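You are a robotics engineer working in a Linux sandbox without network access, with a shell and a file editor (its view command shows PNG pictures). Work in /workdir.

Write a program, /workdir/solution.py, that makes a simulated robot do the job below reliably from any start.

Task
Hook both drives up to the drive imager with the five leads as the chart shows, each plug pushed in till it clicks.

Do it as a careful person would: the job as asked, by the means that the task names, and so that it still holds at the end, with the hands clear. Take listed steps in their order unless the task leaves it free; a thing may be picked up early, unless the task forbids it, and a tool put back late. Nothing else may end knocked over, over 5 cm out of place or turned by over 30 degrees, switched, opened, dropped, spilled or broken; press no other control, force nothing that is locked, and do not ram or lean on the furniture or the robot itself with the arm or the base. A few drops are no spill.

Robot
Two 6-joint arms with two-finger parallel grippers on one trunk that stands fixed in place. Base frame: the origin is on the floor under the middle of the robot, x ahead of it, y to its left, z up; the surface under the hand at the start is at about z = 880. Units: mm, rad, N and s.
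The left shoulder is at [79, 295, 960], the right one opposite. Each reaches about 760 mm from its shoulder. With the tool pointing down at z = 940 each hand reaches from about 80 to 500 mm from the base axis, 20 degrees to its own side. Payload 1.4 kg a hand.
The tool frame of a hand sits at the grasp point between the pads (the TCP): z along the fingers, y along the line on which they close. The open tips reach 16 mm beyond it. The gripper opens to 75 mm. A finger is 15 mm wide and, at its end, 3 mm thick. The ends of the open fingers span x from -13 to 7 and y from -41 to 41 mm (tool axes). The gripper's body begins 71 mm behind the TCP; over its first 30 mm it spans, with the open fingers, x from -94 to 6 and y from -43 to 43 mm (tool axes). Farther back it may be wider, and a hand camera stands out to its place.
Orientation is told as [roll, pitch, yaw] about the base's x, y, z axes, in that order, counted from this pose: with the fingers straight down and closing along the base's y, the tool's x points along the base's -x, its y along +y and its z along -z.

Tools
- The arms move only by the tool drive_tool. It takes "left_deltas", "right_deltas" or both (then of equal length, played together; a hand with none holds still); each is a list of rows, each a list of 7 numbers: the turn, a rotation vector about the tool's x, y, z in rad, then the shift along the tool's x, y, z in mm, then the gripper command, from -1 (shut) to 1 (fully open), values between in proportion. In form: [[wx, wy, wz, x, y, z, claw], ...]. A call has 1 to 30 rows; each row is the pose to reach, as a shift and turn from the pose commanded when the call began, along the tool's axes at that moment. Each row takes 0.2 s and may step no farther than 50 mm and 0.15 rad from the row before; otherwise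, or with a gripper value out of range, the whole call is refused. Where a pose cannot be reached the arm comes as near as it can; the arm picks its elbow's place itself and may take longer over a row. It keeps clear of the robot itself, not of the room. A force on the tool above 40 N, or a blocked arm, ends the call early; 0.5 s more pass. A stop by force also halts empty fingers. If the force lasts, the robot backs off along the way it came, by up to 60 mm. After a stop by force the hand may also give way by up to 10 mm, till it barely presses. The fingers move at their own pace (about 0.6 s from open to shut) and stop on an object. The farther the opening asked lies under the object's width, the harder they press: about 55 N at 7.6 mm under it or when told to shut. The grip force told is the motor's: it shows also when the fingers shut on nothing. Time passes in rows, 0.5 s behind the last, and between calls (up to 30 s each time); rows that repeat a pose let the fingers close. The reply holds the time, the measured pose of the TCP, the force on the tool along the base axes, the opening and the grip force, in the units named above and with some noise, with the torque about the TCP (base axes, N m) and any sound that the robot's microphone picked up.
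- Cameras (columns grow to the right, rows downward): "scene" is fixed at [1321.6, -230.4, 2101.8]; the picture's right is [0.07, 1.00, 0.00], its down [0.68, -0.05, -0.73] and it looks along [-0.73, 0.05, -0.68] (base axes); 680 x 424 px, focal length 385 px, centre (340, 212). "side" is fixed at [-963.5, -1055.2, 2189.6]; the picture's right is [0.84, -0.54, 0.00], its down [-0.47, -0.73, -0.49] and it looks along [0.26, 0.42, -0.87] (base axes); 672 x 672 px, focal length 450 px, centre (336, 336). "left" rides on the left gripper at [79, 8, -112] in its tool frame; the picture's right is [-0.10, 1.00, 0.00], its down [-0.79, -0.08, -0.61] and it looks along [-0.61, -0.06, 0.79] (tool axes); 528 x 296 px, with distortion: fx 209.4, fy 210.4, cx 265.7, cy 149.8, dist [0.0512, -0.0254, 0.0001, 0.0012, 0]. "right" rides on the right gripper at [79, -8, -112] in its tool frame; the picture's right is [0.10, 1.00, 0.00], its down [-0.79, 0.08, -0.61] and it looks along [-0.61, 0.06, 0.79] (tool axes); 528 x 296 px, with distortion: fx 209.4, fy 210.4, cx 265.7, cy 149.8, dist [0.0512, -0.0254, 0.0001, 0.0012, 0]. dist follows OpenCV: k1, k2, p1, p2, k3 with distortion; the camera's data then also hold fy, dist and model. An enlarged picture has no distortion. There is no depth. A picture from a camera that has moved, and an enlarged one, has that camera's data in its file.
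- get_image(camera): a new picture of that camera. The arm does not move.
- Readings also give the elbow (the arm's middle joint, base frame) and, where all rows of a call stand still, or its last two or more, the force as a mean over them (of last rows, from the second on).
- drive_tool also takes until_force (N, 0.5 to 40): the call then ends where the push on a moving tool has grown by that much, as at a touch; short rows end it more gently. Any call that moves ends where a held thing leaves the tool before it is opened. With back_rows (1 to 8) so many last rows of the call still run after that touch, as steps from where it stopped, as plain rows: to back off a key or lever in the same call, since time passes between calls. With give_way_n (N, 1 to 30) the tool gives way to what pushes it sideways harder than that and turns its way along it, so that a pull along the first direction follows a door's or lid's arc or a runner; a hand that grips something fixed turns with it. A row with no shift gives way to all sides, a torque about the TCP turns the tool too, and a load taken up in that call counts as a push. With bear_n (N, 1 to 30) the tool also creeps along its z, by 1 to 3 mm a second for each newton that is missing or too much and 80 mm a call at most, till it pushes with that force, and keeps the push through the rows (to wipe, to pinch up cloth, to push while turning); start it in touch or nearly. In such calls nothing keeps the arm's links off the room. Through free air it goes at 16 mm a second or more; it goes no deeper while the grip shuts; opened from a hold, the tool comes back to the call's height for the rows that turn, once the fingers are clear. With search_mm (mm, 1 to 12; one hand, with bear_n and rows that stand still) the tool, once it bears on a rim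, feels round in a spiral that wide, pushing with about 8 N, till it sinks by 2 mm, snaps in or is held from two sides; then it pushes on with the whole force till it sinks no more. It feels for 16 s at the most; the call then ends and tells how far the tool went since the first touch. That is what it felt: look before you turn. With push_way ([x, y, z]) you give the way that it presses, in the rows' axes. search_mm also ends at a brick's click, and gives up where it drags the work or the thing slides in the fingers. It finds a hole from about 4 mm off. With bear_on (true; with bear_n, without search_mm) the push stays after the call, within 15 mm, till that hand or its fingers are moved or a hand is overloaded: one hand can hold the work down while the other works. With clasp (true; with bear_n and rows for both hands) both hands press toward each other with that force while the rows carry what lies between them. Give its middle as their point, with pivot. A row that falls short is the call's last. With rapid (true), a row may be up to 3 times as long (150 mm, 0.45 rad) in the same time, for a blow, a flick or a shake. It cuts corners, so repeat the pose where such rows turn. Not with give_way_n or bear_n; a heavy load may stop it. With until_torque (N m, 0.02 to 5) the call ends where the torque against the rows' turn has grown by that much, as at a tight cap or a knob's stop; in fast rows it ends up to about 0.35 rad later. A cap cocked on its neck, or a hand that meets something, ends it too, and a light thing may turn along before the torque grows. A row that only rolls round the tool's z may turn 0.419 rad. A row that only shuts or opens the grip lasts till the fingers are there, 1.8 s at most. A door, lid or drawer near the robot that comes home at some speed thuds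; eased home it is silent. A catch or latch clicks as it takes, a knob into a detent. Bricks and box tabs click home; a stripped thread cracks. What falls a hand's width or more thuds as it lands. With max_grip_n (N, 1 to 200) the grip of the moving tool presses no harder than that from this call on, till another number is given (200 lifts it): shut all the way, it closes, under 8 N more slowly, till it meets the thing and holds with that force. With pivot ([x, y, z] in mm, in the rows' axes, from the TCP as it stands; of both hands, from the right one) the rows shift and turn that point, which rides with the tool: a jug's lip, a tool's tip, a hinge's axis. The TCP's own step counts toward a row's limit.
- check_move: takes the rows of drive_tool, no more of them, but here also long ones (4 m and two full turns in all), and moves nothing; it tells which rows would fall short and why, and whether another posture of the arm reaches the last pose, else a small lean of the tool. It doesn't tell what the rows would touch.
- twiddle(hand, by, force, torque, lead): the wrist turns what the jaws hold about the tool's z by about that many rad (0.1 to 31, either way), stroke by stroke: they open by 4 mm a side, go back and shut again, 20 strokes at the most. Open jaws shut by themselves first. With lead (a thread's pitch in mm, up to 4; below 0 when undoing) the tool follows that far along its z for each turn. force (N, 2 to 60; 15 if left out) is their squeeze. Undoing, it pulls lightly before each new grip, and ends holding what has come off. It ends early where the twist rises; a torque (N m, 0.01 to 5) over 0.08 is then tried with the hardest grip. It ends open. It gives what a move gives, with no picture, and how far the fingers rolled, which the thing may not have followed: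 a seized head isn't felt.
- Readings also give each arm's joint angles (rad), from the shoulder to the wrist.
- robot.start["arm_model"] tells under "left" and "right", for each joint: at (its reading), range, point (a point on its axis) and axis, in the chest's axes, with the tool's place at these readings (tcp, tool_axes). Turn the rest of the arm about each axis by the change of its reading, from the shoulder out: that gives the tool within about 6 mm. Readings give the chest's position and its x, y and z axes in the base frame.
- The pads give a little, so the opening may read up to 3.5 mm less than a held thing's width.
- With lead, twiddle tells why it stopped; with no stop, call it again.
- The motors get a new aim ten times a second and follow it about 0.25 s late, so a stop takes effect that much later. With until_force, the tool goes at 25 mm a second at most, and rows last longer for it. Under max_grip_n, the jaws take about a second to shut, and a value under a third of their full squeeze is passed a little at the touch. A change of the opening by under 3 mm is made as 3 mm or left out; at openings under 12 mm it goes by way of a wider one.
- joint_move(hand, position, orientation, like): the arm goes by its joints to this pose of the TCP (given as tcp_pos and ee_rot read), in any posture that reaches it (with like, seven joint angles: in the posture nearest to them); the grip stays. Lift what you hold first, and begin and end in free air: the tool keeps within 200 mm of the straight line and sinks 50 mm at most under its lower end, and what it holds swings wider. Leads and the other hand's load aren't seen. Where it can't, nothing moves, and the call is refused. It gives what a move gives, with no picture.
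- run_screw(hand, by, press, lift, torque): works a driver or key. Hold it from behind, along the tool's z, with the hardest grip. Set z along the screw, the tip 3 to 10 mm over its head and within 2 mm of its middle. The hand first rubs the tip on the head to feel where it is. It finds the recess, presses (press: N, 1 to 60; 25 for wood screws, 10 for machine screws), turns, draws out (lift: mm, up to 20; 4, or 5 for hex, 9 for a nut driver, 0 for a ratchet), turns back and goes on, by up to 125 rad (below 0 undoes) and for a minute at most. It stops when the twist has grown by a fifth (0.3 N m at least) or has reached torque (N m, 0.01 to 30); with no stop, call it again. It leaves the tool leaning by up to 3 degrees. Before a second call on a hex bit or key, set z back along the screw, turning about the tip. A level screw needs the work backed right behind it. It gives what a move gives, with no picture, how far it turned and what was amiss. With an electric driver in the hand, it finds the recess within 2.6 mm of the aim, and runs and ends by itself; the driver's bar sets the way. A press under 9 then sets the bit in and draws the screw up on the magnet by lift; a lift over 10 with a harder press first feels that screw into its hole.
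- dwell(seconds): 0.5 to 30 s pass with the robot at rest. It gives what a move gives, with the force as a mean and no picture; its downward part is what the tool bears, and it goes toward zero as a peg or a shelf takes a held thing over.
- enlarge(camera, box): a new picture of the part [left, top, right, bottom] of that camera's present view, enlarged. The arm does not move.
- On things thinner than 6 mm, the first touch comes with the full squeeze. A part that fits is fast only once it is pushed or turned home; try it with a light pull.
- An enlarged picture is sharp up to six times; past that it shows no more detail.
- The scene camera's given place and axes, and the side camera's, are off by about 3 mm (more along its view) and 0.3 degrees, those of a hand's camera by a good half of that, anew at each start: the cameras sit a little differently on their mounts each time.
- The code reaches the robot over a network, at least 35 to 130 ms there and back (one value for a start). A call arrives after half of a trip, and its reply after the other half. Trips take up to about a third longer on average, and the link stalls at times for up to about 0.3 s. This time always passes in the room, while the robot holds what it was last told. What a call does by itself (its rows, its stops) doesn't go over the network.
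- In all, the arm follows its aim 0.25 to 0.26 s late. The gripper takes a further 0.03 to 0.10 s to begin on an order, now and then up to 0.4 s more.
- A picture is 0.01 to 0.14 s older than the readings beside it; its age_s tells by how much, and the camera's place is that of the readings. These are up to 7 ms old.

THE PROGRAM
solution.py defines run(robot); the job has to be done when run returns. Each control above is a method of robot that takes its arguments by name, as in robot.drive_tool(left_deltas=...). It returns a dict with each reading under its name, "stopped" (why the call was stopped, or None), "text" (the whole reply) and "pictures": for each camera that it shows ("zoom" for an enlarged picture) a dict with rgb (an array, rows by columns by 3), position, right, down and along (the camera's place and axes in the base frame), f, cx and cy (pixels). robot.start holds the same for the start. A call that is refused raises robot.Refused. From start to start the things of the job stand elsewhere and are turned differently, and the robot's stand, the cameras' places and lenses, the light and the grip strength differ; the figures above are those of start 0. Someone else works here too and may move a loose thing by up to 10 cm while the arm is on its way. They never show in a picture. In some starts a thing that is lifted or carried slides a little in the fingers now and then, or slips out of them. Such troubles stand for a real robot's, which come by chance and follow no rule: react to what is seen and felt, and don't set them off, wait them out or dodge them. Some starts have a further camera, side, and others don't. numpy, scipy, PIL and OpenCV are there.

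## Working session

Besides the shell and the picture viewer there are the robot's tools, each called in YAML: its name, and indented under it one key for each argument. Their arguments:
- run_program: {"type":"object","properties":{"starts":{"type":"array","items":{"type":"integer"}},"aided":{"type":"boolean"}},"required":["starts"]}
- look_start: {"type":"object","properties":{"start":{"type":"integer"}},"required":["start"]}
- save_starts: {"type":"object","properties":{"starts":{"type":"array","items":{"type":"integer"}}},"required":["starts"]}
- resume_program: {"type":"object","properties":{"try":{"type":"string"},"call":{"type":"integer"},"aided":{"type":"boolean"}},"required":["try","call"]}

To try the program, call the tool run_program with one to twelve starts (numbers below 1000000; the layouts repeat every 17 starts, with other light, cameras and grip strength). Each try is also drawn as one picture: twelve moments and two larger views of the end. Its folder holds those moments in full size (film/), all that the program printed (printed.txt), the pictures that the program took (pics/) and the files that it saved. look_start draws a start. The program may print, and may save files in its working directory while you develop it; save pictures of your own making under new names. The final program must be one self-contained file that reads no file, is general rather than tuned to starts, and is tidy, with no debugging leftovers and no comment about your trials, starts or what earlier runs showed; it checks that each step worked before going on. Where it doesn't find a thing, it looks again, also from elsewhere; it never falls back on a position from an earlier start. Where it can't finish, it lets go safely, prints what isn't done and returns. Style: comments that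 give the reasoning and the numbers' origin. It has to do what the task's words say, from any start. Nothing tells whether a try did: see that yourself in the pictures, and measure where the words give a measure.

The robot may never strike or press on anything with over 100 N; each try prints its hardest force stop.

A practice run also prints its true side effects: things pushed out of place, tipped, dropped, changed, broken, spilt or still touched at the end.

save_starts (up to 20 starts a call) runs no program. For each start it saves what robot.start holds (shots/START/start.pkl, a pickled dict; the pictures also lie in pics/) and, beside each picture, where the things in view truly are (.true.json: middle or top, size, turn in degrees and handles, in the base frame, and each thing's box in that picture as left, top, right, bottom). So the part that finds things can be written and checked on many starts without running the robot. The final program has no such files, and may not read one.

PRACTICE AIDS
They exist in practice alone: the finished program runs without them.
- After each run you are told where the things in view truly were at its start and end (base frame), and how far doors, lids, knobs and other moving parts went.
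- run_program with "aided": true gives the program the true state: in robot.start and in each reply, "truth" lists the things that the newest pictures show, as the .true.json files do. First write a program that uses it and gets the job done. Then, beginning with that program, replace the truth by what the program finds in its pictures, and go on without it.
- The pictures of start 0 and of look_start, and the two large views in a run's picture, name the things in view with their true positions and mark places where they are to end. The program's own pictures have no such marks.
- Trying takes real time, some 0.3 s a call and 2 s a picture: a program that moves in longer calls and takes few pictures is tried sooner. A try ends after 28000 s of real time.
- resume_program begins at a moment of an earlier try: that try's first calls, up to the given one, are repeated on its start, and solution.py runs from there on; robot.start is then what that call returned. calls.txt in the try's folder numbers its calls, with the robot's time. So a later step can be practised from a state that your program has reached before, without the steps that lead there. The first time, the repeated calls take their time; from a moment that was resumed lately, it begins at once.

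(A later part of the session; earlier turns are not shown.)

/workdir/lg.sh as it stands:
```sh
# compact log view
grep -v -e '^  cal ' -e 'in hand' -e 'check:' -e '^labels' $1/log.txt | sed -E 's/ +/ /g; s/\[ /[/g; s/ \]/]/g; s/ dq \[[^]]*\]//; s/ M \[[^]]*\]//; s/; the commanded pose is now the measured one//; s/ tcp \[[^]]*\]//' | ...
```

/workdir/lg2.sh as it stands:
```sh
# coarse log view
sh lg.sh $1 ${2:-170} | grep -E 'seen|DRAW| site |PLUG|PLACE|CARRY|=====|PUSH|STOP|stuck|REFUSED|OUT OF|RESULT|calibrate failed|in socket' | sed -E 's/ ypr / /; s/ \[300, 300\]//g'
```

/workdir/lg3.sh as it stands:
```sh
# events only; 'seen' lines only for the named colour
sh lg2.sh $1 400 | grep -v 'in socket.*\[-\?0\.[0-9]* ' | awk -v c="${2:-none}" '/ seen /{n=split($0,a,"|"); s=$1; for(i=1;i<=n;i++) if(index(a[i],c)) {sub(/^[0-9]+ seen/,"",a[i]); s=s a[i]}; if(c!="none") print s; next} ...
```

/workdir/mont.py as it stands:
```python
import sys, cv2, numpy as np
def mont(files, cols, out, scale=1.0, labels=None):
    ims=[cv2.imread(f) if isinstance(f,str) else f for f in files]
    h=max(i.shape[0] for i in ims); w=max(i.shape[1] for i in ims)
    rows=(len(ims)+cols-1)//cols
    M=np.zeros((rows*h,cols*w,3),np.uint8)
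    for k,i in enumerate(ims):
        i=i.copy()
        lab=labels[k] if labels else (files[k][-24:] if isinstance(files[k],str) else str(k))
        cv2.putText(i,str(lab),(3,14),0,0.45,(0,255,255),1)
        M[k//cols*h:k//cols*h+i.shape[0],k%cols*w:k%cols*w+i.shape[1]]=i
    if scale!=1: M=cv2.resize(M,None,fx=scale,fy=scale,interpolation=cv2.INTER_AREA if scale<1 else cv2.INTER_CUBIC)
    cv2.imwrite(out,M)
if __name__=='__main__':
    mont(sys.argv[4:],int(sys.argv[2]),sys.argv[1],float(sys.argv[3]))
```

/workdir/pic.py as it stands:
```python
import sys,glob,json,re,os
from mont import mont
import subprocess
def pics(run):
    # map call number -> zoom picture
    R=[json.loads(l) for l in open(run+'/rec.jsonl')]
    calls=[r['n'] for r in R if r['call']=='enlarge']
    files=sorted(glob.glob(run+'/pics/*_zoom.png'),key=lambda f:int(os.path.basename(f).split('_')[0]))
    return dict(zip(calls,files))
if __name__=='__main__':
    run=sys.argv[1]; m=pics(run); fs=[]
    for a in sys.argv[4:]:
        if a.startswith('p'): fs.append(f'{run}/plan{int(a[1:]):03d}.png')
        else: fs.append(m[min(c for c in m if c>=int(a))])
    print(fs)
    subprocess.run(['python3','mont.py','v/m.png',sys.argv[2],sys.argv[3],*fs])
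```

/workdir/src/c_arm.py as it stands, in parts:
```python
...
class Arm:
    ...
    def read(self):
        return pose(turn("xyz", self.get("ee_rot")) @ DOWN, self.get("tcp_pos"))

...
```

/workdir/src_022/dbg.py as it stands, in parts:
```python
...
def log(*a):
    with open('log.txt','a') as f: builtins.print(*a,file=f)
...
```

```bash
cd /workdir; sh lg.sh runs/024_start0 150 | sed -n '/^455 seen/,/^538 seen/p' | grep -v 'short' | head -44;  python3 pic.py runs/024_start0 3 0.9 453 458 487 492 505 525
```

```text
455 seen yellow (-100,255,61) [300]
PLUG yellow [-100.4 255.7 7.3] ypr [61.7 23.6 2.1] to 249.0 left tilt 0.5
 hover [-105.9 254.4 12.6] ypr [47. 1. 86.3] 0.2727272727272727
464 seen yellow (-100,258,64) [300]
PLUG yellow [-100.4 258.2 8.5] ypr [64.3 17. 2.6] to 249.0 left tilt 0.5
 hover [-105.8 255.1 12.6] ypr [46.2 1.5 90.2] 0.2882882882882883
473 seen yellow (-99,256,62) [300]
DRAW yellow left [-146.44 187.95] [-198.2 166.82 26.]
 cord offset -10.0 0.97920793
479 down left [-155.3 194. 17.] [-131.9 -0.1 0.] cmd-read [-0.9 0.9 -4.7] F [-2.5 0. 5.6] w 22.4 0.1 
480 shut left [-154.7 194.2 17.] [-131.8 0.1 0.1] cmd-read [-1.4 0.7 -4.7] F [-0.9 0.1 4.] w 1.4 54.9 
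489 seen yellow (-135,224,68) [300]
PLUG yellow [-135.4 224. 5.3] ypr [68.5 1.1 2.8] to 249.0 left tilt 0.5
 hover [-141.4 222.5 8.4] ypr [44.6 7.6 -12.6] 0.2972972972972973
498 seen yellow (-137,222,66) [300]
PLUG yellow [-137.7 222.7 6.8] ypr [66.2 26.2 1.4] to 249.0 left tilt 0.5
 hover [-132.6 234.8 5.5] ypr [67.1 -0.2 1.2] 0.140625
507 seen yellow (-135,223,67) [300]
DRAW yellow right [-185.86 140.93] [-234.32 117.87 27.41]
 cord offset 7.5 0.92519736
516 down right [-192. 147.1 20.8] [55.1 -20.8 3.6] cmd-read [2.6 -2.9 -12.9] F [-0.5 -0.6 5.4] w 21.8 0.1 
517 shut right [-187. 143.6 20.4] [55.1 -20.9 2.5] cmd-read [-2.3 0.6 -12.5] F [1.6 -1.6 4.4] w 1.9 54.5 
527 seen 
538 seen blue (-71,-322,-2) (-72,-253,3) [300, 300]
['runs/024_start0/pics/503_zoom.png', 'runs/024_start0/pics/508_zoom.png', 'runs/024_start0/pics/538_zoom.png', 'runs/024_start0/pics/543_zoom.png', 'runs/024_start0/pics/556_zoom.png', 'runs/024_start0/pics/577_zoom.png']
```

View /workdir/v/m.png

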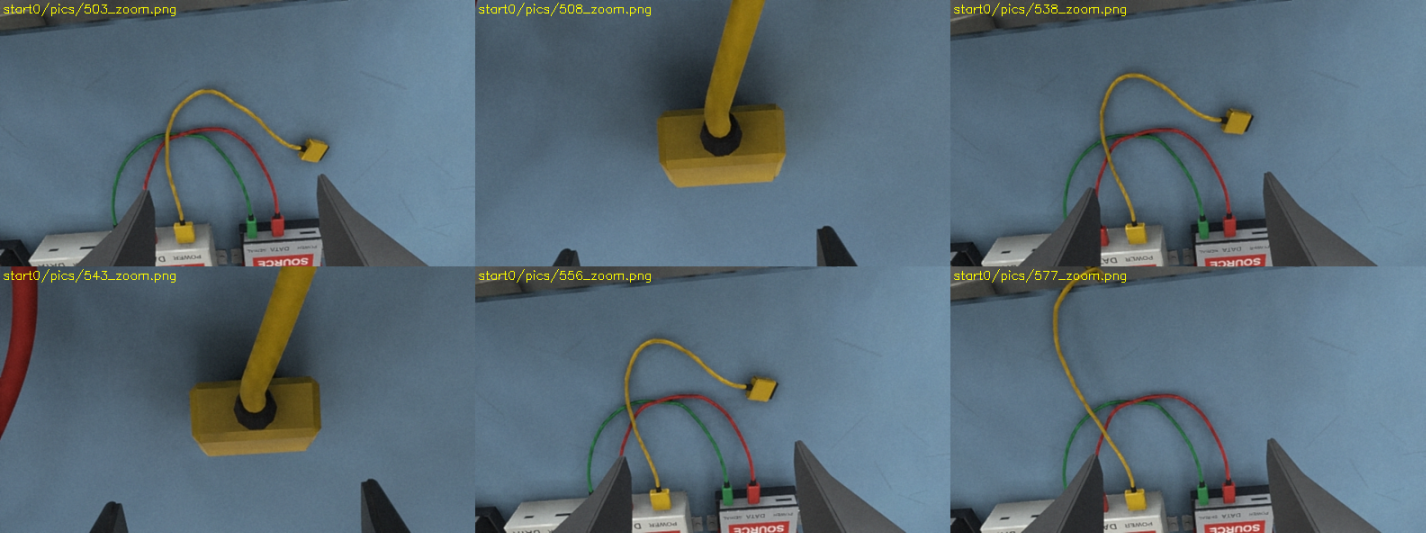

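```bash
cd /workdir; cat > stat.py <<'EOF'
import sys,glob,re,numpy as np
outs=[]
for run in sorted(glob.glob(f'runs/{sys.argv[1]}_*')):
    L=open(run+'/log.txt').read().split('\n'); s=''; cur=None
    for l in L:
        if l.startswith('PLUG'):
            m=re.match(r'PLUG (\w+).* to (-?[\d.]+) (\w+)',l); s+=f' | {m[1][0]}{int(float(m[2]))}{m[3][0].upper()}'; n=0
        elif l.startswith('    tip'):
            n+=1
            if n%2==0: s+='.'
        elif l.startswith('   push') and 'snap' in l: s+=l.split()[1]
        elif 'PUSH FAILED' in l: s+='X'+('s' if 'True' in l else '')
        elif l.startswith('CARRY'): s+=' | C'+l.split()[1][0]
        elif 'CARRY FAILED' in l: s+='X'
        elif l.startswith(('DRAW','PLACE','LIFT')): s+=' | '+l.split()[0]
        elif 'left the tool' in l: s+='(slip)'
        elif 'passed its limit' in l: s+='(F)'
        elif 'in socket' in l:
            m=re.search(r'\[\s*(-?[\d.]+).*\] ([\d.]+)$',l); outs.append((float(m[1]),float(m[2])))
        elif l.startswith(('RESULT','ERROR')): s+=' '+l
    print(run[5:],s.replace(' | ',' '))
o=np.array(outs); print('out',np.sort(o[:,0])[:14],'max',o[:,0].max(),'share',np.sort(o[:,1])[:8])
EOF
mv stat.py st.py; python3 st.py 024; for s in 3 12 15; do grep -h -B9 'passed its limit' runs/024_start$s/log.txt | grep -v -e 'cal ' -e 'in hand' | cut -c1-130 | sed -E 's/ +/ /g' | tail -7; done
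```

```text
024_start0  Cb g177L(slip)X g3R.32 g177L.32 Cy Cy Cy Cy Cy Cy Cy Cy Cy Cy Cr r43L.26 r210L.18 y90L.26 y249L y249L DRAW y249L y249L DRAW Cy y-45R..Xs32 y-185R.32 b-92R.18 b-229R.26(F) RESULT [[], [], [249.0], [], []]
024_start12  Cy Cr Cy Cb g177L.26 g3L.32 r43L.(F)Xs Cr r43L.26 r210L..18 Cy y90L.26 y249L.32 y-45R....32 y-185R.26 b-92R..18 b-229R.26 RESULT [[], [], [], [], []]
024_start15  Cr CbX Cr CbX g3L.26 g177L.....(F)32 r43L..18 DRAW DRAW r210L.26 Cy y90L...32 y249L.26 Cy y-45R..26 y-185R..26 Cb b-92R.18 b-229R.26 RESULT [[], [], [], [], []]
024_start3  Cg Cb g3L..32 g177L.26 Cr r43L.26 r210L.26 Cy y90L...32 y249L.32 CyX Cy y-45R.(F)32 y-185R.32 b-92R.18 b-229R.18 RESULT [[], [], [], [], []]
024_start4  Cr Cy Cb g3R..18 g177L.32 Cr r43L..18 r210L.26 Cy y90L.32 y249L..26 y-185R.26 y-45R..26 b-92R.26 b-229R.18 RESULT [[], [], [], [], []]
024_start8  Cb g177L.18 g3L.32 CrX Cr r43L.18 r210L.18 Cy y90L.32 y249L.18 Cy y-45R...38 y-185R.26 b-92R..26 b-229R.Xs18. RESULT [[], [], [], [], []]
out [-6.7 -6.7 -6.6 -6.6 -2.9 -2.4 -1.4 -1.3 -1.  -1.  -0.9 -0.8 -0.7 -0.7] max 0.8 share [0.09 0.11 0.14 0.15 0.74 0.79 0.8  0.8 ]
 tip [-16. 1.1 -3. ] ypr [-0.3 -0.8 -0.2] miss [ 2.15 -11.75] aim [0. 0.7] tcp [483.6 25. 787.7]
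 tip [ 1.8 -0.3 -0.3] ypr [ 0.9 -5.7 -0.4] miss [-0.35 0.25] aim [0. 0.7] tcp [502.2 21.5 788.8]
 push 18 None 4.4 [-8.6 -3.3 -0.6]
 push 26 None 7.2 [-1. 1.3 0.9]
STOP stopped in row 5 (right hand): the force on the tool passed its limit at 40 N (the readings are from after the stop); the com
 tip [-14.1 1.4 9.9] ypr [ 0.1 -25.8 0.6] miss [0.83 3.45] aim [0. 0.7] tcp [442.7 59. 791. ]
 tip [-0.4 0.2 2.6] ypr [0.2 0.4 0.9] miss [0.15 1.32] aim [0. 0.7] tcp [461.8 58.5 795. ]
 push 18 None 0.1 [ 2.4 -4.7 0.4]
 push 26 None -0.6 [-9.5 4.6 0. ]
STOP stopped in row 5 (left hand): the force on the tool passed its limit at 40 N (the readings are from after the stop); the comm
 tip [-12.6 2.2 3.5] ypr [ 0.7 -0.2 -0.3] miss [ 1.51 -2.9 ] aim [1.66 1.55] tcp [489.3 295. 786.5]
 tip [0. 0.1 0.7] ypr [ 0.1 -0.3 0.7] miss [0.09 0.34] aim [1.66 1.55] tcp [503.1 293.6 784.2]
 push 18 None 2.3 [ 2.2 0.1 -4.1]
 push 26 None 3.3 [ 0.8 0.4 -4.1]
STOP stopped in row 5 (left hand): the force on the tool passed its limit at 40 N (the readings are from after the stop); the comm
```

```bash
cd /workdir; sh lg.sh runs/024_start12 160 | sed -n '/^PLUG red/,/^CARRY/p' | grep -v 'short' | head -32; echo; sh lg.sh runs/024_start8 160 | sed -n '/^PLUG blue.*-229/,/^RESULT/p' | grep -v -e short | head -30; sh lg3.sh runs/024_start15 e 170 | head -12
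```

```text
PLUG red [-64.6 228.8 5.5] ypr [-1.3 -0.6 -0.1] to 43 left tilt 0.5
 hover [-66.2 228.9 7.4] ypr [-1.2 0.4 0.9] 0.9805825242718447
176 down left [-73.5 230.1 22.3] [-1.2 -28.8 -0.1] cmd-read [-1.5 -0.3 -4.8] F [-2.4 -0.4 4.9] w 24.8 0.1 
177 shut left [-73.2 229.7 22.3] [-1.2 -29. -0.1] cmd-read [-1.8 0.1 -4.8] F [-2.5 0.6 4.5] w 14.1 53.5 
 tip [-14.1 1.4 9.9] ypr [0.1 -25.8 0.6] miss [0.83 3.45] aim [0. 0.7]
 tip [-0.4 0.2 2.6] ypr [0.2 0.4 0.9] miss [0.15 1.32] aim [0. 0.7]
 push 18 None 0.1 [2.4 -4.7 0.4]
 push 26 None -0.6 [-9.5 4.6 0.]
STOP stopped in row 5 (left hand): the force on the tool passed its limit at 40 N (the readings are from after the stop)
 push 32 None -22.2 [-8.7 3.6 -0.7]
STOP stopped in row 5 (left hand): the arm was blocked
 push 38 None -2.6 [-2.4 0.7 0.1]
 stuck -1.5856660574687922
 PUSH FAILED True
FELL SHORT [-8.36 4.55 23.52]
RESYNC [0. 0. 0.]
 in socket red 43 [-6.7 -0.1 -0.] ypr [-0.3 0.2 -0.] 0.09
 in socket red 43 [-6.6 -0.1 -0.] ypr [-0.5 0.2 -0.] 0.11
210 seen blue (-65,-298,-3) (-73,-229,0) [300, 300] | red (-89,217,62) (-21,59,-3) [300, 300] | yellow (-54,-152,-1) (-74,-57,15) [300, 300]
CARRY red [-55.55 138.65] by left at [-178.82 82.78] longer 150.0 lean 0.0 to 270.0 cost 0 41
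PLUG red [-80.2 214.9 5.5] ypr [-7. -0. 0.6] to 43 left tilt 0.5
 hover [-82.2 214.8 7.4] ypr [-7. 0.2 -0.2] 0.9902912621359223
237 down left [-90.3 215.4 22.1] [-7.1 -28.5 -0.2] cmd-read [-0.5 -0.3 -4.8] F [-2.6 0.6 6.5] w 25.2 0.1 
238 shut left [-88.7 215.2 22.7] [-6.9 -29. -0.1] cmd-read [-2.1 -0.1 -5.3] F [-0.2 1.1 3.3] w 14.1 53.8 
 tip [-14.4 1.1 1.3] ypr [0.1 -0.3 0.7] miss [0.44 -5.94] aim [0. 0.7]
 tip [1. 0.7 0.4] ypr [0.1 -0.6 0.] miss [0.67 0.57] aim [0. 0.7]
 push 18 None 5.5 [-6.4 3.3 -0.3]
 push 26 snap 7.8 [-0.9 -1.8 0.]
 PUSH OK False
254 seen red (-83,226,61) [300] | yellow (-75,-60,12) [138] | yellow (-56,-154,-2) [48]
PLUG red [-83.1 226.4 5.5] ypr [61.8 1.2 1.4] to 210.0 left tilt 0.5
 hover [-84. 226.7 7.6] ypr [61.2 2.7 0.1] 0.9489795918367347

PLUG blue [-74.2 -247.4 5.2] ypr [-47.4 -0. 3.9] to -229.0 right tilt 0.5
 hover [-73.7 -248.1 6.2] ypr [-50. -0.2 -0.3] 0.9705882352941176
409 down right [-79.4 -243.6 16.] [-50.1 -28.7 0.] cmd-read [-1.4 -1. -2.6] F [-0.4 0.6 1.5] w 24.8 0.1 
410 shut right [-79.5 -243.4 15.9] [-50. -28.7 0.1] cmd-read [-1.3 -1.2 -2.6] F [-0.3 0.6 2.5] w 14.1 58.8 
 tip [-14.2 -0.7 0.8] ypr [-1. -0.9 -0.1] miss [0.02 -6.25] aim [-0.75 -0.72]
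 tip [2. -0.5 -0.7] ypr [0.7 -0.5 -1.8] miss [-0.61 -0.11] aim [-0.75 -0.72]
 push 18 None 6.2 [-0.1 2.9 0.4]
 push 26 None 6.7 [-0.6 2.7 -0.3]
STOP stopped in row 5 (right hand): the arm was blocked
 push 32 None 5.4 [1. 0.4 -5.4]
STOP stopped in row 6 (right hand): the arm was blocked
 push 38 None 9.4 [6.9 2.7 -13.7]
 stuck 3.4614561109004995
 PUSH FAILED True
RESYNC [-2.78 -1.44 0.34]
 in socket blue -229.0 [-2.4 0.4 0.1] ypr [-2.4 -0.2 -1.2] 0.86
432 shut right [-23. -228.9 49.2] [-0.1 -29. 0.2] cmd-read [-1.6 0.6 -2.1] F [-0.7 -0.2 2.5] w 14.1 59.5 
 tip [4.8 -0.5 -0.1] ypr [-1. 0.7 -0.6] miss [-0.69 1.91] aim [-0.75 -0.72]
 push 18 snap 8.9 [-0.3 0.7 -1.7]
 in socket blue -229.0 [0.3 -0.3 0.] ypr [0. 0.2 -0.] 0.93
 in socket blue -229.0 [0.2 -0.3 0.] ypr [0. -0.3 0.1] 0.93
 in socket yellow -185.0 [-0.2 -0.8 -0.] ypr [0.1 -0.5 0.] 0.93
 in socket blue -92 [-0.1 -0.2 -0.] ypr [0.4 -0.9 0.4] 0.84
 in socket yellow -45 [-0.8 -0.6 -0.] ypr [0.6 0.2 0.3] 0.81
 in socket green 3 [0.1 0.1 0.] ypr [-0.6 -0.8 0.2] 0.84
 in socket red 43 [0.1 0.3 0.] ypr [-0.9 -0.8 0.1] 0.85
 in socket yellow 90 [-0.3 0.2 0.] ypr [-0.2 1.4 -0.4] 0.81
 in socket green 177.0 [-0.6 0.1 0.] ypr [0. 0.2 0.3] 0.89
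 in socket red 210.0 [0.1 -0.2 0.] ypr [0.6 -0.3 0.5] 0.93
 in socket yellow 249.0 [-1.3 0.2 0.] ypr [-0.6 0.5 -0.3] 0.82
===== ('source serial', 'imager source serial')
20 blue (-42,151,11) (-52,206,10)  green (-78,-19,11) (-89,35,11)  red (-145,-2,-3) (-150,-56,-1) [108, 96]  yellow (-1,-341,8) (5,-396,7)
CARRY red [-147 -29] by left at [-255 12] longer 210 to 288 cost 288 342
47 blue (-40,150,31) (-52,202,36)  green (-89,35,10) (-78,-19,9)  red (-145,182,-57) (-42,232,-35)  yellow (6,-396,7) (0,-340,6)
CARRY blue [-46 176] by right at [-179 105] longer 150 to -270 cost 39 70
 CARRY FAILED
68 blue (-34,153,32) (-48,202,30)  green (-89,35,10) (-78,-18,9)  red (-144,183,-57) (-42,233,-34)  yellow (0,-340,6) (5,-395,6)
CARRY red [-93 208] by left at [-178 323] longer 150 to 300 cost 60 113
95 blue (-34,153,32) (-48,199,26)  green (-88,35,10) (-77,-18,9)  red (-77,313,-13) (-82,245,-6)  yellow (0,-341,6) (5,-396,7)
CARRY blue [-41 176] by right at [-175 135] longer 174 to -270 cost 79 113
 CARRY FAILED
121 blue (-62,-260,43) (-204,-189,96)  green (-78,-19,9) (-89,35,9)  red (-82,245,-6) (-78,313,-12)  yellow (0,-341,6) (5,-396,6)
```

```bash
cd /workdir; sh lg.sh runs/024_start15 150 | sed -n '/^CARRY blue/,/seen/p' | grep -v -e seen | head -30; sh lg3.sh runs/024_start15 red 170 | sed -n '/source data/,/source power/p'; for s in 3 8; do sh lg.sh runs/024_start$s 150 | grep -B9 'CARRY FAILED' | grep -v -e seen; done
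```

```text
CARRY blue [-46.36 176.41] by right at [-179.01 105.86] longer 150.0 lean 0.49 to -270.0 cost 39 70
 cord offset 5.0 0.938126
 short 9.1 [2.09 4.79] F [0. 1.9 2.4]
 short 8.5 [1.99 4.78] F [-3.2 -8.2 4.6]
54 down right [-183.7 111.5 25.8] [75.5 -28.4 -6.1] cmd-read [-1.6 -1.3 -13.5] F [-3.2 -8.2 4.6] w 21.8 0.0 
55 shut right [-181.6 113.8 25.3] [75. -29.1 -6.3] cmd-read [-3.7 -3.5 -13.] F [-0.5 -1.9 2.8] w 0.0 44.5 
55 laid right [-181.6 113.8 25.3] [75. -29.1 -6.3] cmd-read [-3.7 -3.5 -13.] F [-0.5 -1.9 2.8] w 0.0 44.5 
 CARRY FAILED
CARRY blue [-41.47 176.4] by right at [-175.83 135.93] longer 174.0 lean 0.6 to -270.0 cost 79 113
 cord offset 10.0 0.92562443
 short 8.2 [-0.97 1.11] F [0.4 -0.9 0.6]
 short 7.8 [-0.87 1.01] F [0.1 0.4 3.7]
 short 7.0 [-1.07 0.9] F [-0.6 -2.3 3.9]
 short 6.6 [-0.66 0.71] F [-2.4 -4.6 5.9]
104 down right [-188.5 137.4 23.7] [74.8 -34.1 -6.4] cmd-read [-1.1 0.1 -21.3] F [-2.4 -4.6 5.9] w 22.0 0.1 
105 shut right [-186.9 142.2 23.5] [74.9 -35.5 -6.6] cmd-read [-2.8 -4.6 -21.2] F [-2.2 -3.4 3.4] w 1.2 58.4 
108 laid right [-38.1 -269.7 221.9] [90.1 -1.5 -4.2] cmd-read [0.1 -0.3 -0.9] F [0.8 0.2 0.2] w 0.3 58.1 
 CARRY FAILED
CARRY blue [-133.91 -224.69] by right at [-198.3 -349.76] longer 150.0 lean 0.0 to -270.0 cost 10 33
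 cord offset -2.5 0.87936866
 short 0.9 [-2.13 -1.31] F [-0.5 -0.9 0.7]
 short -0.2 [-2.14 -1.61] F [-0.7 -0.4 2.2]
 short -0.4 [-2.23 -1.22] F [-1.6 -1.2 5.]
486 down right [-199.4 -348.5 15.6] [132.8 0.3 0.4] cmd-read [1.2 1.5 -4.7] F [-1.6 -1.2 5.] w 21.8 0.0 
487 shut right [-199.1 -348.3 15.4] [132.7 0.6 0.2] cmd-read [0.9 1.2 -4.5] F [-0.8 0. 5.1] w 2.0 57.8 
490 laid right [-222.1 -269.5 21.6] [90. -0.1 0.1] cmd-read [0.1 -0.5 -0.7] F [-0.3 0.4 0.6] w 2.0 57.8 
===== ('source data', 'imager source data')
202 red (-82,245,-6) (-77,314,-12) 
PLUG red [-82 245 5] [-6 0 1] to 43 left tilt 0
230 red (-100,163,34) [300]
DRAW red left [-188 97] [-235 66 26.]
246 red (-142,126,53) [300]
DRAW red left [-200 61] [-240 41 26.]
261 red (-166,99,63) [300]
PLUG red [-166 99 5] [63 0 -2] to 210 left tilt 0
===== ('source power', 'imager source power')
CARRY yellow [225.64 -371.17] by right at [113.98 -404.02] longer 210.0 lean 0.41 to -114.0 cost 329 342
 cord offset -3.0 0.8953115
 short 3.0 [0.58 -1.46] F [-0.7 0.2 1.3]
 short 2.7 [0.59 -1.66] F [1.3 -0.4 3.8]
 short 2.3 [0.69 -1.66] F [-0.2 0.7 5.8]
329 down right [115.3 -406. 19.6] [20.3 -22.3 -9.7] cmd-read [0.5 1.3 -12.4] F [-0.2 0.7 5.8] w 21.8 0.8 
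330 shut right [114.9 -403.6 18.6] [20.2 -22.4 -9.3] cmd-read [0.9 -1. -11.5] F [-1.3 0.1 3.6] w 0.8 54.4 
330 laid right [114.9 -403.6 18.6] [20.2 -22.4 -9.3] cmd-read [0.9 -1. -11.5] F [-1.3 0.1 3.6] w 0.8 54.4 
 CARRY FAILED
 short 22.8 [2.82 0.17] F [-0.2 -0.3 -0.1]
 short 18.5 [2.82 -0.42] F [0.5 0.5 0.1]
 short 14.6 [2.91 -0.69] F [0.3 0.7 0.]
 short 14.6 [2.91 -0.69] F [-0.4 0.1 0.3]
109 down left [-248.4 -104.8 26.3] [-95.1 -0.1 0.] cmd-read [-2.8 0.3 -30.2] F [-0.6 1.2 0.2] w 22.1 0.1 
110 shut left [-248.3 -105.2 26.2] [-95.1 -0.1 0.] cmd-read [-2.9 0.7 -30.1] F [-0.9 1.3 0.4] w 0.0 44.6 
110 laid left [-248.3 -105.2 26.2] [-95.1 -0.1 0.] cmd-read [-2.9 0.7 -30.1] F [-0.9 1.3 0.4] w 0.0 44.6 
FELL SHORT [-3.56 -0.34 -24.72]
RESYNC [0. 0. 0.]
 CARRY FAILED
```

```bash
cd /workdir; ls; wc -l src/*; cat b.sh; cat src/a_geom.py src/b_view.py
```

```text
b.sh
ba.py
ba0.pkl
ba1.pkl
ba2.py
cal.py
dev.py
lg.sh
lg2.sh
lg3.sh
lib.py
mont.py
pic.py
pics
runs
sfm.pkl
sfm.py
shots
solution.py
src
src_022
st.py
start0
t1.py
t2.py
t3.py
t4.py
v
x1.py
x2.py
x3.py
x4.py
x5.py
x_base.py
  111 src/a_geom.py
  156 src/b2_plug.py
  161 src/b3_plan.py
  216 src/b_view.py
  276 src/c_arm.py
  374 src/d_skill.py
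   58 src/dbg.py
  315 src/e_job.py
 1667 total
cd /workdir; cat src/a_geom.py src/b_view.py src/b2_plug.py src/b3_plan.py src/c_arm.py src/d_skill.py src/e_job.py src/dbg.py $1 > solution.py; python3 -c "import solution"
import itertools

import cv2
import numpy as np
from scipy import ndimage
from scipy.spatial.transform import Rotation

# ---------------------------------------------------------------- poses (4 x 4, mm)


def pose(rot=np.eye(3), pos=(0, 0, 0)):
    T = np.eye(4)
    T[:3, :3], T[:3, 3] = rot, pos
    return T


def turn(axes, angles):
    return Rotation.from_euler(axes, angles).as_matrix()


def shift(x=0, y=0, z=0):
    return pose(pos=(x, y, z))


def twist(v):
    """The pose that a rotation vector and a shift (6 numbers) stand for."""
    return pose(Rotation.from_rotvec(v[:3]).as_matrix(), v[3:])


def untwist(T):
    return np.r_[Rotation.from_matrix(T[:3, :3]).as_rotvec(), T[:3, 3]]


def inv(T):
    return pose(T[:3, :3].T, -T[:3, :3].T @ T[:3, 3])


def apply(T, points):
    return np.asarray(points, float) @ T[:3, :3].T + T[:3, 3]


def heading(T):
    return np.arctan2(T[1, 0], T[0, 0])


def wrap(angle):
    return (angle + np.pi) % (2 * np.pi) - np.pi


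DOWN = np.diag([-1.0, 1.0, -1.0])  # the tool's axes with the fingers straight down


def tool_pose(pos, yaw, tilt):
    """Fingers closing level, leaning forward by tilt, the hand facing yaw."""
    return pose(turn("ZY", [yaw, -tilt]) @ DOWN, pos)


# ---------------------------------------------------------------- the arm's geometry

# Link lengths from the joint axes in robot.start["arm_model"].
SHOULDER_OUT, UPPER_ARM, FOREARM, WRIST_LINK = 20.0, 264.0, 252.3, 74.0
FOREARM_CRANK = 0.24                     # the elbow reads this with the arm straight
WRIST_IN_TOOL = np.array([-44.1, 0.0, -166.3])
# The joints' ranges with a little to spare (the first is kept to the front); the straight arm
# is 516 mm long.
JOINT_LOW = np.array([-1.3, -1.48, 0.1, -1.48, 0.1, -2.0])
JOINT_HIGH = np.array([1.45, 2.0, 2.99, 1.48, 3.04, 2.0])
MOST_STRETCH = 505.0


def arm_root(sign):
    return np.array([60.0, 300.0 * sign, 960.0])


def arm_frames(sign, q):
    """The tool's pose, and a point and the direction of each joint's axis (base frame)."""
    swing = turn("z", -sign * q[0])
    points = [arm_root(sign), arm_root(sign) + swing[:, 0] * SHOULDER_OUT]
    angles = q[1], q[1] + q[2] - FOREARM_CRANK, q[1] + q[2] + q[3]
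    for length, angle in zip((UPPER_ARM, FOREARM, WRIST_LINK), angles):
        points.append(points[-1] + swing @ [length * np.sin(angle), 0, length * np.cos(angle)])
    pitched = swing @ turn("y", angles[2] - np.pi)
    rot = pitched @ turn("XZ", [sign * (q[4] - np.pi / 2), sign * q[5]]) @ DOWN
    axes = [(0, 0, -sign)] + [swing[:, 1]] * 3 + [sign * pitched[:, 0], -sign * rot[:, 2]]
    return pose(rot, points[-1] - rot @ WRIST_IN_TOOL), np.array(points + points[-1:]), np.array(axes)


def forward(sign, q):
    return arm_frames(sign, q)[0]


def inverse(sign, T):
    """The joint angles for a tool pose, and how far the arm is stretched for it (mm)."""
    wrist = apply(T, WRIST_IN_TOOL) - arm_root(sign)
    swing = np.arctan2(wrist[1], wrist[0])
    pitch, lean, roll = Rotation.from_matrix(turn("z", -swing) @ T[:3, :3] @ DOWN).as_euler("YXZ")
    out = np.hypot(*wrist[:2]) - SHOULDER_OUT + WRIST_LINK * np.sin(pitch)
    up = wrist[2] + WRIST_LINK * np.cos(pitch)
    stretch = np.hypot(out, up)
    bend = np.arccos(np.clip((stretch**2 - UPPER_ARM**2 - FOREARM**2) / (2 * UPPER_ARM * FOREARM), -1, 1))
    lift = np.arctan2(out, up) - np.arctan2(FOREARM * np.sin(bend), UPPER_ARM + FOREARM * np.cos(bend))
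    elbow = bend + FOREARM_CRANK
    return np.array([-sign * swing, lift, elbow, np.pi + pitch - lift - elbow,
                     np.pi / 2 + sign * lean, sign * roll]), stretch


def jacobian(sign, q, point):
    """Turn (rad) and shift (mm) of a point that rides on the tool, for each joint's turn."""
    _, points, axes = arm_frames(sign, q)
    return np.c_[axes, np.cross(axes, point - points)].T


# ---------------------------------------------------------------- pictures and edge fitting


class View:
    """An enlarged (hence undistorted) picture and the pose of its camera."""

    def __init__(self, picture, camera, mat=None):
        self.rgb = picture["rgb"].astype(np.float32)
        self.f, self.centre = picture["f"], np.array([picture["cx"], picture["cy"]])
        self.size = np.array(self.rgb.shape[1::-1])
        self.camera = camera
        self.soft = cv2.GaussianBlur(self.rgb, (0, 0), 0.7)
        self.mat = mat_hue(self.soft) if mat is None else mat
        self.maps = colour_maps(self.soft, self.mat)

    def pixels(self, in_camera):
        return self.centre + self.f * in_camera[..., :2] / np.maximum(in_camera[..., 2:], 1.0)

    def project(self, points):
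        return self.pixels(apply(inv(self.camera), points))

    def on_level(self, uv, z):
        """Where these pixels' rays meet the level z; nowhere (nan) if they don't."""
        rays = np.append((uv - self.centre) / self.f, np.ones(uv.shape[:-1] + (1,)), axis=-1)
        rays = rays @ self.camera[:3, :3].T
        depth = (z - self.camera[2, 3]) / np.where(rays[..., 2:] < -0.05, rays[..., 2:], np.nan)
        return self.camera[:3, 3] + rays * depth

    def covered_by(self, solids):
        """A mask of the pixels that these convex solids (their corners) fill."""
        mask = np.zeros(self.size[::-1], np.uint8)
        for corners in solids:
            points = apply(inv(self.camera), corners)
            if points[:, 2].max() > 1:
                uv = np.clip(self.pixels(points), -9999, 9999).astype(np.int32)
                cv2.fillConvexPoly(mask, cv2.convexHull(uv), 1)
        return mask.astype(np.float32)

    def inside(self, uv, margin=3):
        return np.all((uv > margin) & (uv < self.size - margin), axis=-1)


def camera_pose(picture):
    axes = np.array([picture["right"], picture["down"], picture["along"]]).T
    return pose(Rotation.from_matrix(axes).as_matrix(), picture["position"])


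def sample(image, uv):
    """Bilinear look-up; a pixel's middle lies at a half."""
    grid = (uv.reshape(len(uv), -1, 2) - 0.5).astype(np.float32)
    values = cv2.remap(image, grid, None, cv2.INTER_LINEAR, borderMode=cv2.BORDER_REPLICATE)
    return values.reshape(uv.shape[:-1] + image.shape[2:])


def rises(image, uv, normal, reach, span=0.5):
    """The image's rise over twice span pixels, every half pixel along each point's normal."""
    steps = np.arange(-np.ceil(reach), np.ceil(reach) + 0.1, 0.5)[:, None]
    ahead, behind = (sample(image, uv[:, None] + normal[:, None] * (steps + d)) for d in (span, -span))
    return ahead - behind


def nearest_peaks(rise):
    """Where each row of rises peaks (pixels from its middle), the near peak preferred, and how high."""
    steps = (np.arange(rise.shape[1]) - rise.shape[1] // 2) / 2
    k = np.clip((rise * np.exp(-0.5 * (steps / steps[-1]) ** 2)).argmax(1), 1, len(steps) - 2)
    a, b, c = (rise[np.arange(len(k)), k + i] for i in (-1, 0, 1))
    return steps[k] + 0.5 * np.clip(0.5 * (a - c) / np.minimum(a - 2 * b + c, -1e-6), -1, 1), b


def normal_flow(view, points, normal):
    """Pixels moved along the normal for a small twist of points given in the camera's frame."""
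    depth = points[:, 2:]
    grad = view.f / depth * np.c_[normal, -(normal * points[:, :2]).sum(1) / depth[:, 0]]
    return np.c_[np.cross(points, grad), grad]


# ---------------------------------------------------------------- the devices

# The bench frame has its origin on the bench under the middle of the imager's front, x into
# the devices, y to the left, z up. The sizes below were measured by fitting edges in many
# hand-camera pictures at once.
SOCKET_Z, IMAGER_TOP, DRIVE_TOP, DRIVE_Y = 37.5, 55.9, 52.8, 215.0
HOLE = {"power": (20.4, 4.7), "data": (11.7, 4.2), "serial": (8.7, 7.2)}
SOCKETS = {
    "source power": DRIVE_Y + 34, "source data": DRIVE_Y - 5, "source serial": DRIVE_Y - 38,
    "imager source power": 90, "imager source data": 43, "imager source serial": 3,
    "imager target power": -45, "imager target data": -92,
    "target power": -DRIVE_Y + 30, "target data": -DRIVE_Y - 14}
# The SOURCE and TARGET labels on top: colour, middle, depth and width.
LABELS = [("red", (34.4, 46.6, IMAGER_TOP), 19.0, 128.6), ("blue", (34.4, -67.3, IMAGER_TOP), 19.0, 87.2),
          ("red", (36.6, DRIVE_Y, DRIVE_TOP), 25.7, 80.0), ("blue", (36.6, -DRIVE_Y, DRIVE_TOP), 25.7, 80.0)]


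def block(x, y, z):
    """The corners of a box with these three ranges."""
    return np.array([(a, b, c) for a in x for b in y for c in z], float)


# The imager, and the drives with their straps.
DEVICES = [block((0, 90), (-120, 120), (0, IMAGER_TOP))] + [
    solid + (0, y, 0) for y in (DRIVE_Y, -DRIVE_Y)
    for solid in (block((0, 147), (-51, 51), (0, DRIVE_TOP)), block((58, 77), (-58, 58), (0, 58)))]


def labels_in(view):
    """Where the row of labels lies in the view's frame: x, y, yaw, and how well it matches (to 1)."""
    cell, corner = 4.0, np.array([150.0, -700.0])
    x, y = np.meshgrid(corner[0] + cell * np.arange(200), corner[1] + cell * np.arange(350), indexing="ij")
    uv = view.project(np.dstack([x, y, np.full(x.shape, IMAGER_TOP)]))
    plans = {c: cv2.GaussianBlur(sample(view.maps[c], uv) * view.inside(uv), (0, 0), 1.2) for c in ("red", "blue")}
    best = (0, 0, 0, -np.inf)
    for yaw in np.arange(-0.5, 0.51, 0.025):
        score = np.zeros(x.shape)
        for colour, middle, depth, width in LABELS:
            for along in np.arange(-width / 2 + 6, width / 2, 12):
                for across, weight in ((0, 1), (-depth, -1)):
                    step = turn("z", yaw) @ np.add(middle, (across, along, 0)) / cell
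                    score += weight / 32 * np.roll(plans[colour], -np.round(step[:2]).astype(int), (0, 1))
        k = score.argmax()
        best = max(best, (x.flat[k], y.flat[k], yaw, score.flat[k]), key=lambda found: found[3])
    return best


def device_edges():
    """Points on the devices' sharp edges, the edges' directions and the way to the lighter side."""
    rows = []

    def line(a, b, lighter):
        a, b = np.array(a, float), np.array(b, float)
        length = np.linalg.norm(b - a)
        for t in np.linspace(1.2, length - 1.2, max(3, int(length / 3))):
            rows.append([*(a + (b - a) * t / length), *((b - a) / length), *lighter])

    def dark_patch(middle, u, v):
        middle, u, v = (np.array(w, float) for w in (middle, u, v))
        for along, across in ((u, v), (u, -v), (v, u), (v, -u)):
            line(middle + across - along, middle + across + along, across / np.linalg.norm(across))

    for name, y in SOCKETS.items():
        width, height = HOLE[name.split()[-1]]
        dark_patch((0, y, SOCKET_Z), (0, width / 2, 0), (0, 0, height / 2))
    for _, middle, depth, width in LABELS:
        dark_patch(middle, (depth / 2, 0, 0), (0, width / 2, 0))
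    dark_patch((70.3, -73.3, IMAGER_TOP), (12.7, 0, 0), (0, 35.3, 0))    # display
    line((0, -112, 3.8), (0, 112, 3.8), (0, 0, 1))                       # foot of the white case
    for y in (DRIVE_Y, -DRIVE_Y):
        for z, lighter in ((28.6, 1), (46.9, -1), (DRIVE_TOP, 1)):       # socket plate, lid
            line((0, y - 47, z), (0, y + 47, z), (0, 0, lighter))
        for side in (1, -1):
            line((0, y + 49 * side, 30), (0, y + 49 * side, 46), (0, -side, 0))
    return np.split(np.array(rows), 3, axis=1)


EDGE_AT, EDGE_ALONG, EDGE_LIGHTER = device_edges()


def device_edges_in(view, camera, hidden, margin=3):
    """The device edges that a camera at this pose shows: points in its frame, pixels, normals."""
    to_camera = inv(camera)
    points = apply(to_camera, EDGE_AT)
    uv = view.pixels(points)
    along, lighter = (view.pixels(apply(to_camera, EDGE_AT + 0.1 * d)) - uv
                      for d in (EDGE_ALONG, EDGE_LIGHTER))
    normal = along[:, ::-1] * [1, -1] / (np.linalg.norm(along, axis=1, keepdims=True) + 1e-9)
    normal *= np.sign((normal * lighter).sum(1, keepdims=True))
    facing = np.where(EDGE_AT[:, 0] > 0, camera[2, 3] - EDGE_AT[:, 2], -camera[0, 3])
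    keep = (points[:, 2] > 30) & view.inside(uv, margin) & (facing > 0.2 * np.linalg.norm(points, axis=1))
    if margin > 0:
        keep &= sample(hidden, uv) < 0.5
    return points[keep], uv[keep], normal[keep]


def fit_devices(view, spread, hidden, least):
    """Refine view.camera on the devices' edges. spread is the covariance of its error (a twist in
    its own frame). Gives the camera's pose, what the edges tell of it (an information matrix) and
    the share of the edges that were found; None if fewer edge points than least are in view."""
    light = cv2.GaussianBlur(view.rgb.min(2), (0, 0), 0.8)
    light = np.sqrt(light) * 16   # evens out the contrast between the white case and the dark drives
    stiffness = np.linalg.inv(spread)
    points, uv, normal = device_edges_in(view, view.camera, hidden)
    if len(uv) < least:
        return None
    # The expected error is mostly a shift of the picture, so that is searched first.
    flows = [normal_flow(view, points, np.tile(e, (len(uv), 1))) for e in np.eye(2)]
    span = 3 + 3 * np.sqrt(max(np.median(np.einsum("ni,ij,nj->n", J, spread, J)) for J in flows))
    step = max(1.0, span / 25)
    grad_v, grad_u = np.gradient(cv2.GaussianBlur(light, (0, 0), step))
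    grad_u, grad_v = grad_u * (1 - hidden), grad_v * (1 - hidden)
    shifts = np.stack(np.meshgrid(*[np.arange(-span, span + 0.1, step)] * 2), -1).reshape(-1, 2)
    roll_range = 2.5 * np.sqrt(spread[2, 2])
    best = (-np.inf,)
    for roll in np.linspace(-roll_range, roll_range, 1 + 2 * int(roll_range / 0.02)) if roll_range > 0.02 else [0]:
        rolled = view.pixels(points @ turn("z", roll).T)
        u, v = np.clip(rolled[:, None] + shifts, 0, view.size - 1).astype(int).transpose(2, 0, 1)
        rise = grad_u[v, u] * normal[:, :1] + grad_v[v, u] * normal[:, 1:]
        score = np.clip(rise * step, -10, 10).sum(0)
        if score.max() > best[0]:
            best = score.max(), rolled + shifts[score.argmax()] - uv
    J = np.vstack(flows)
    weight = 4.0 / len(J) / step**2
    error = -np.linalg.solve(weight * J.T @ J + stiffness, weight * J.T @ best[1].T.ravel())
    for reach in (4 * step + 2, 2 * step + 3, step + 3, 3, 2.5, 2.5):
        points, uv, normal = device_edges_in(view, view.camera @ twist(error), hidden)
        if len(uv) < least:
            return None
        offset, slope = nearest_peaks(rises(light, uv, normal, reach + 0.5))
        J, change = -normal_flow(view, points, normal), np.zeros(6)
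        for _ in range(4):
            miss = offset - J @ change
            weight = (slope > 5) / (1 + (miss / (reach / 5)) ** 2) ** 2 / (reach / 3) ** 2
            told = J.T @ (J * weight[:, None])
            change = np.linalg.solve(told + stiffness, J.T @ (weight * offset) - stiffness @ error)
        error = untwist(twist(error) @ twist(change))
    return view.camera @ twist(error), told, np.mean((slope > 5) & (np.abs(miss) < 0.7))
```

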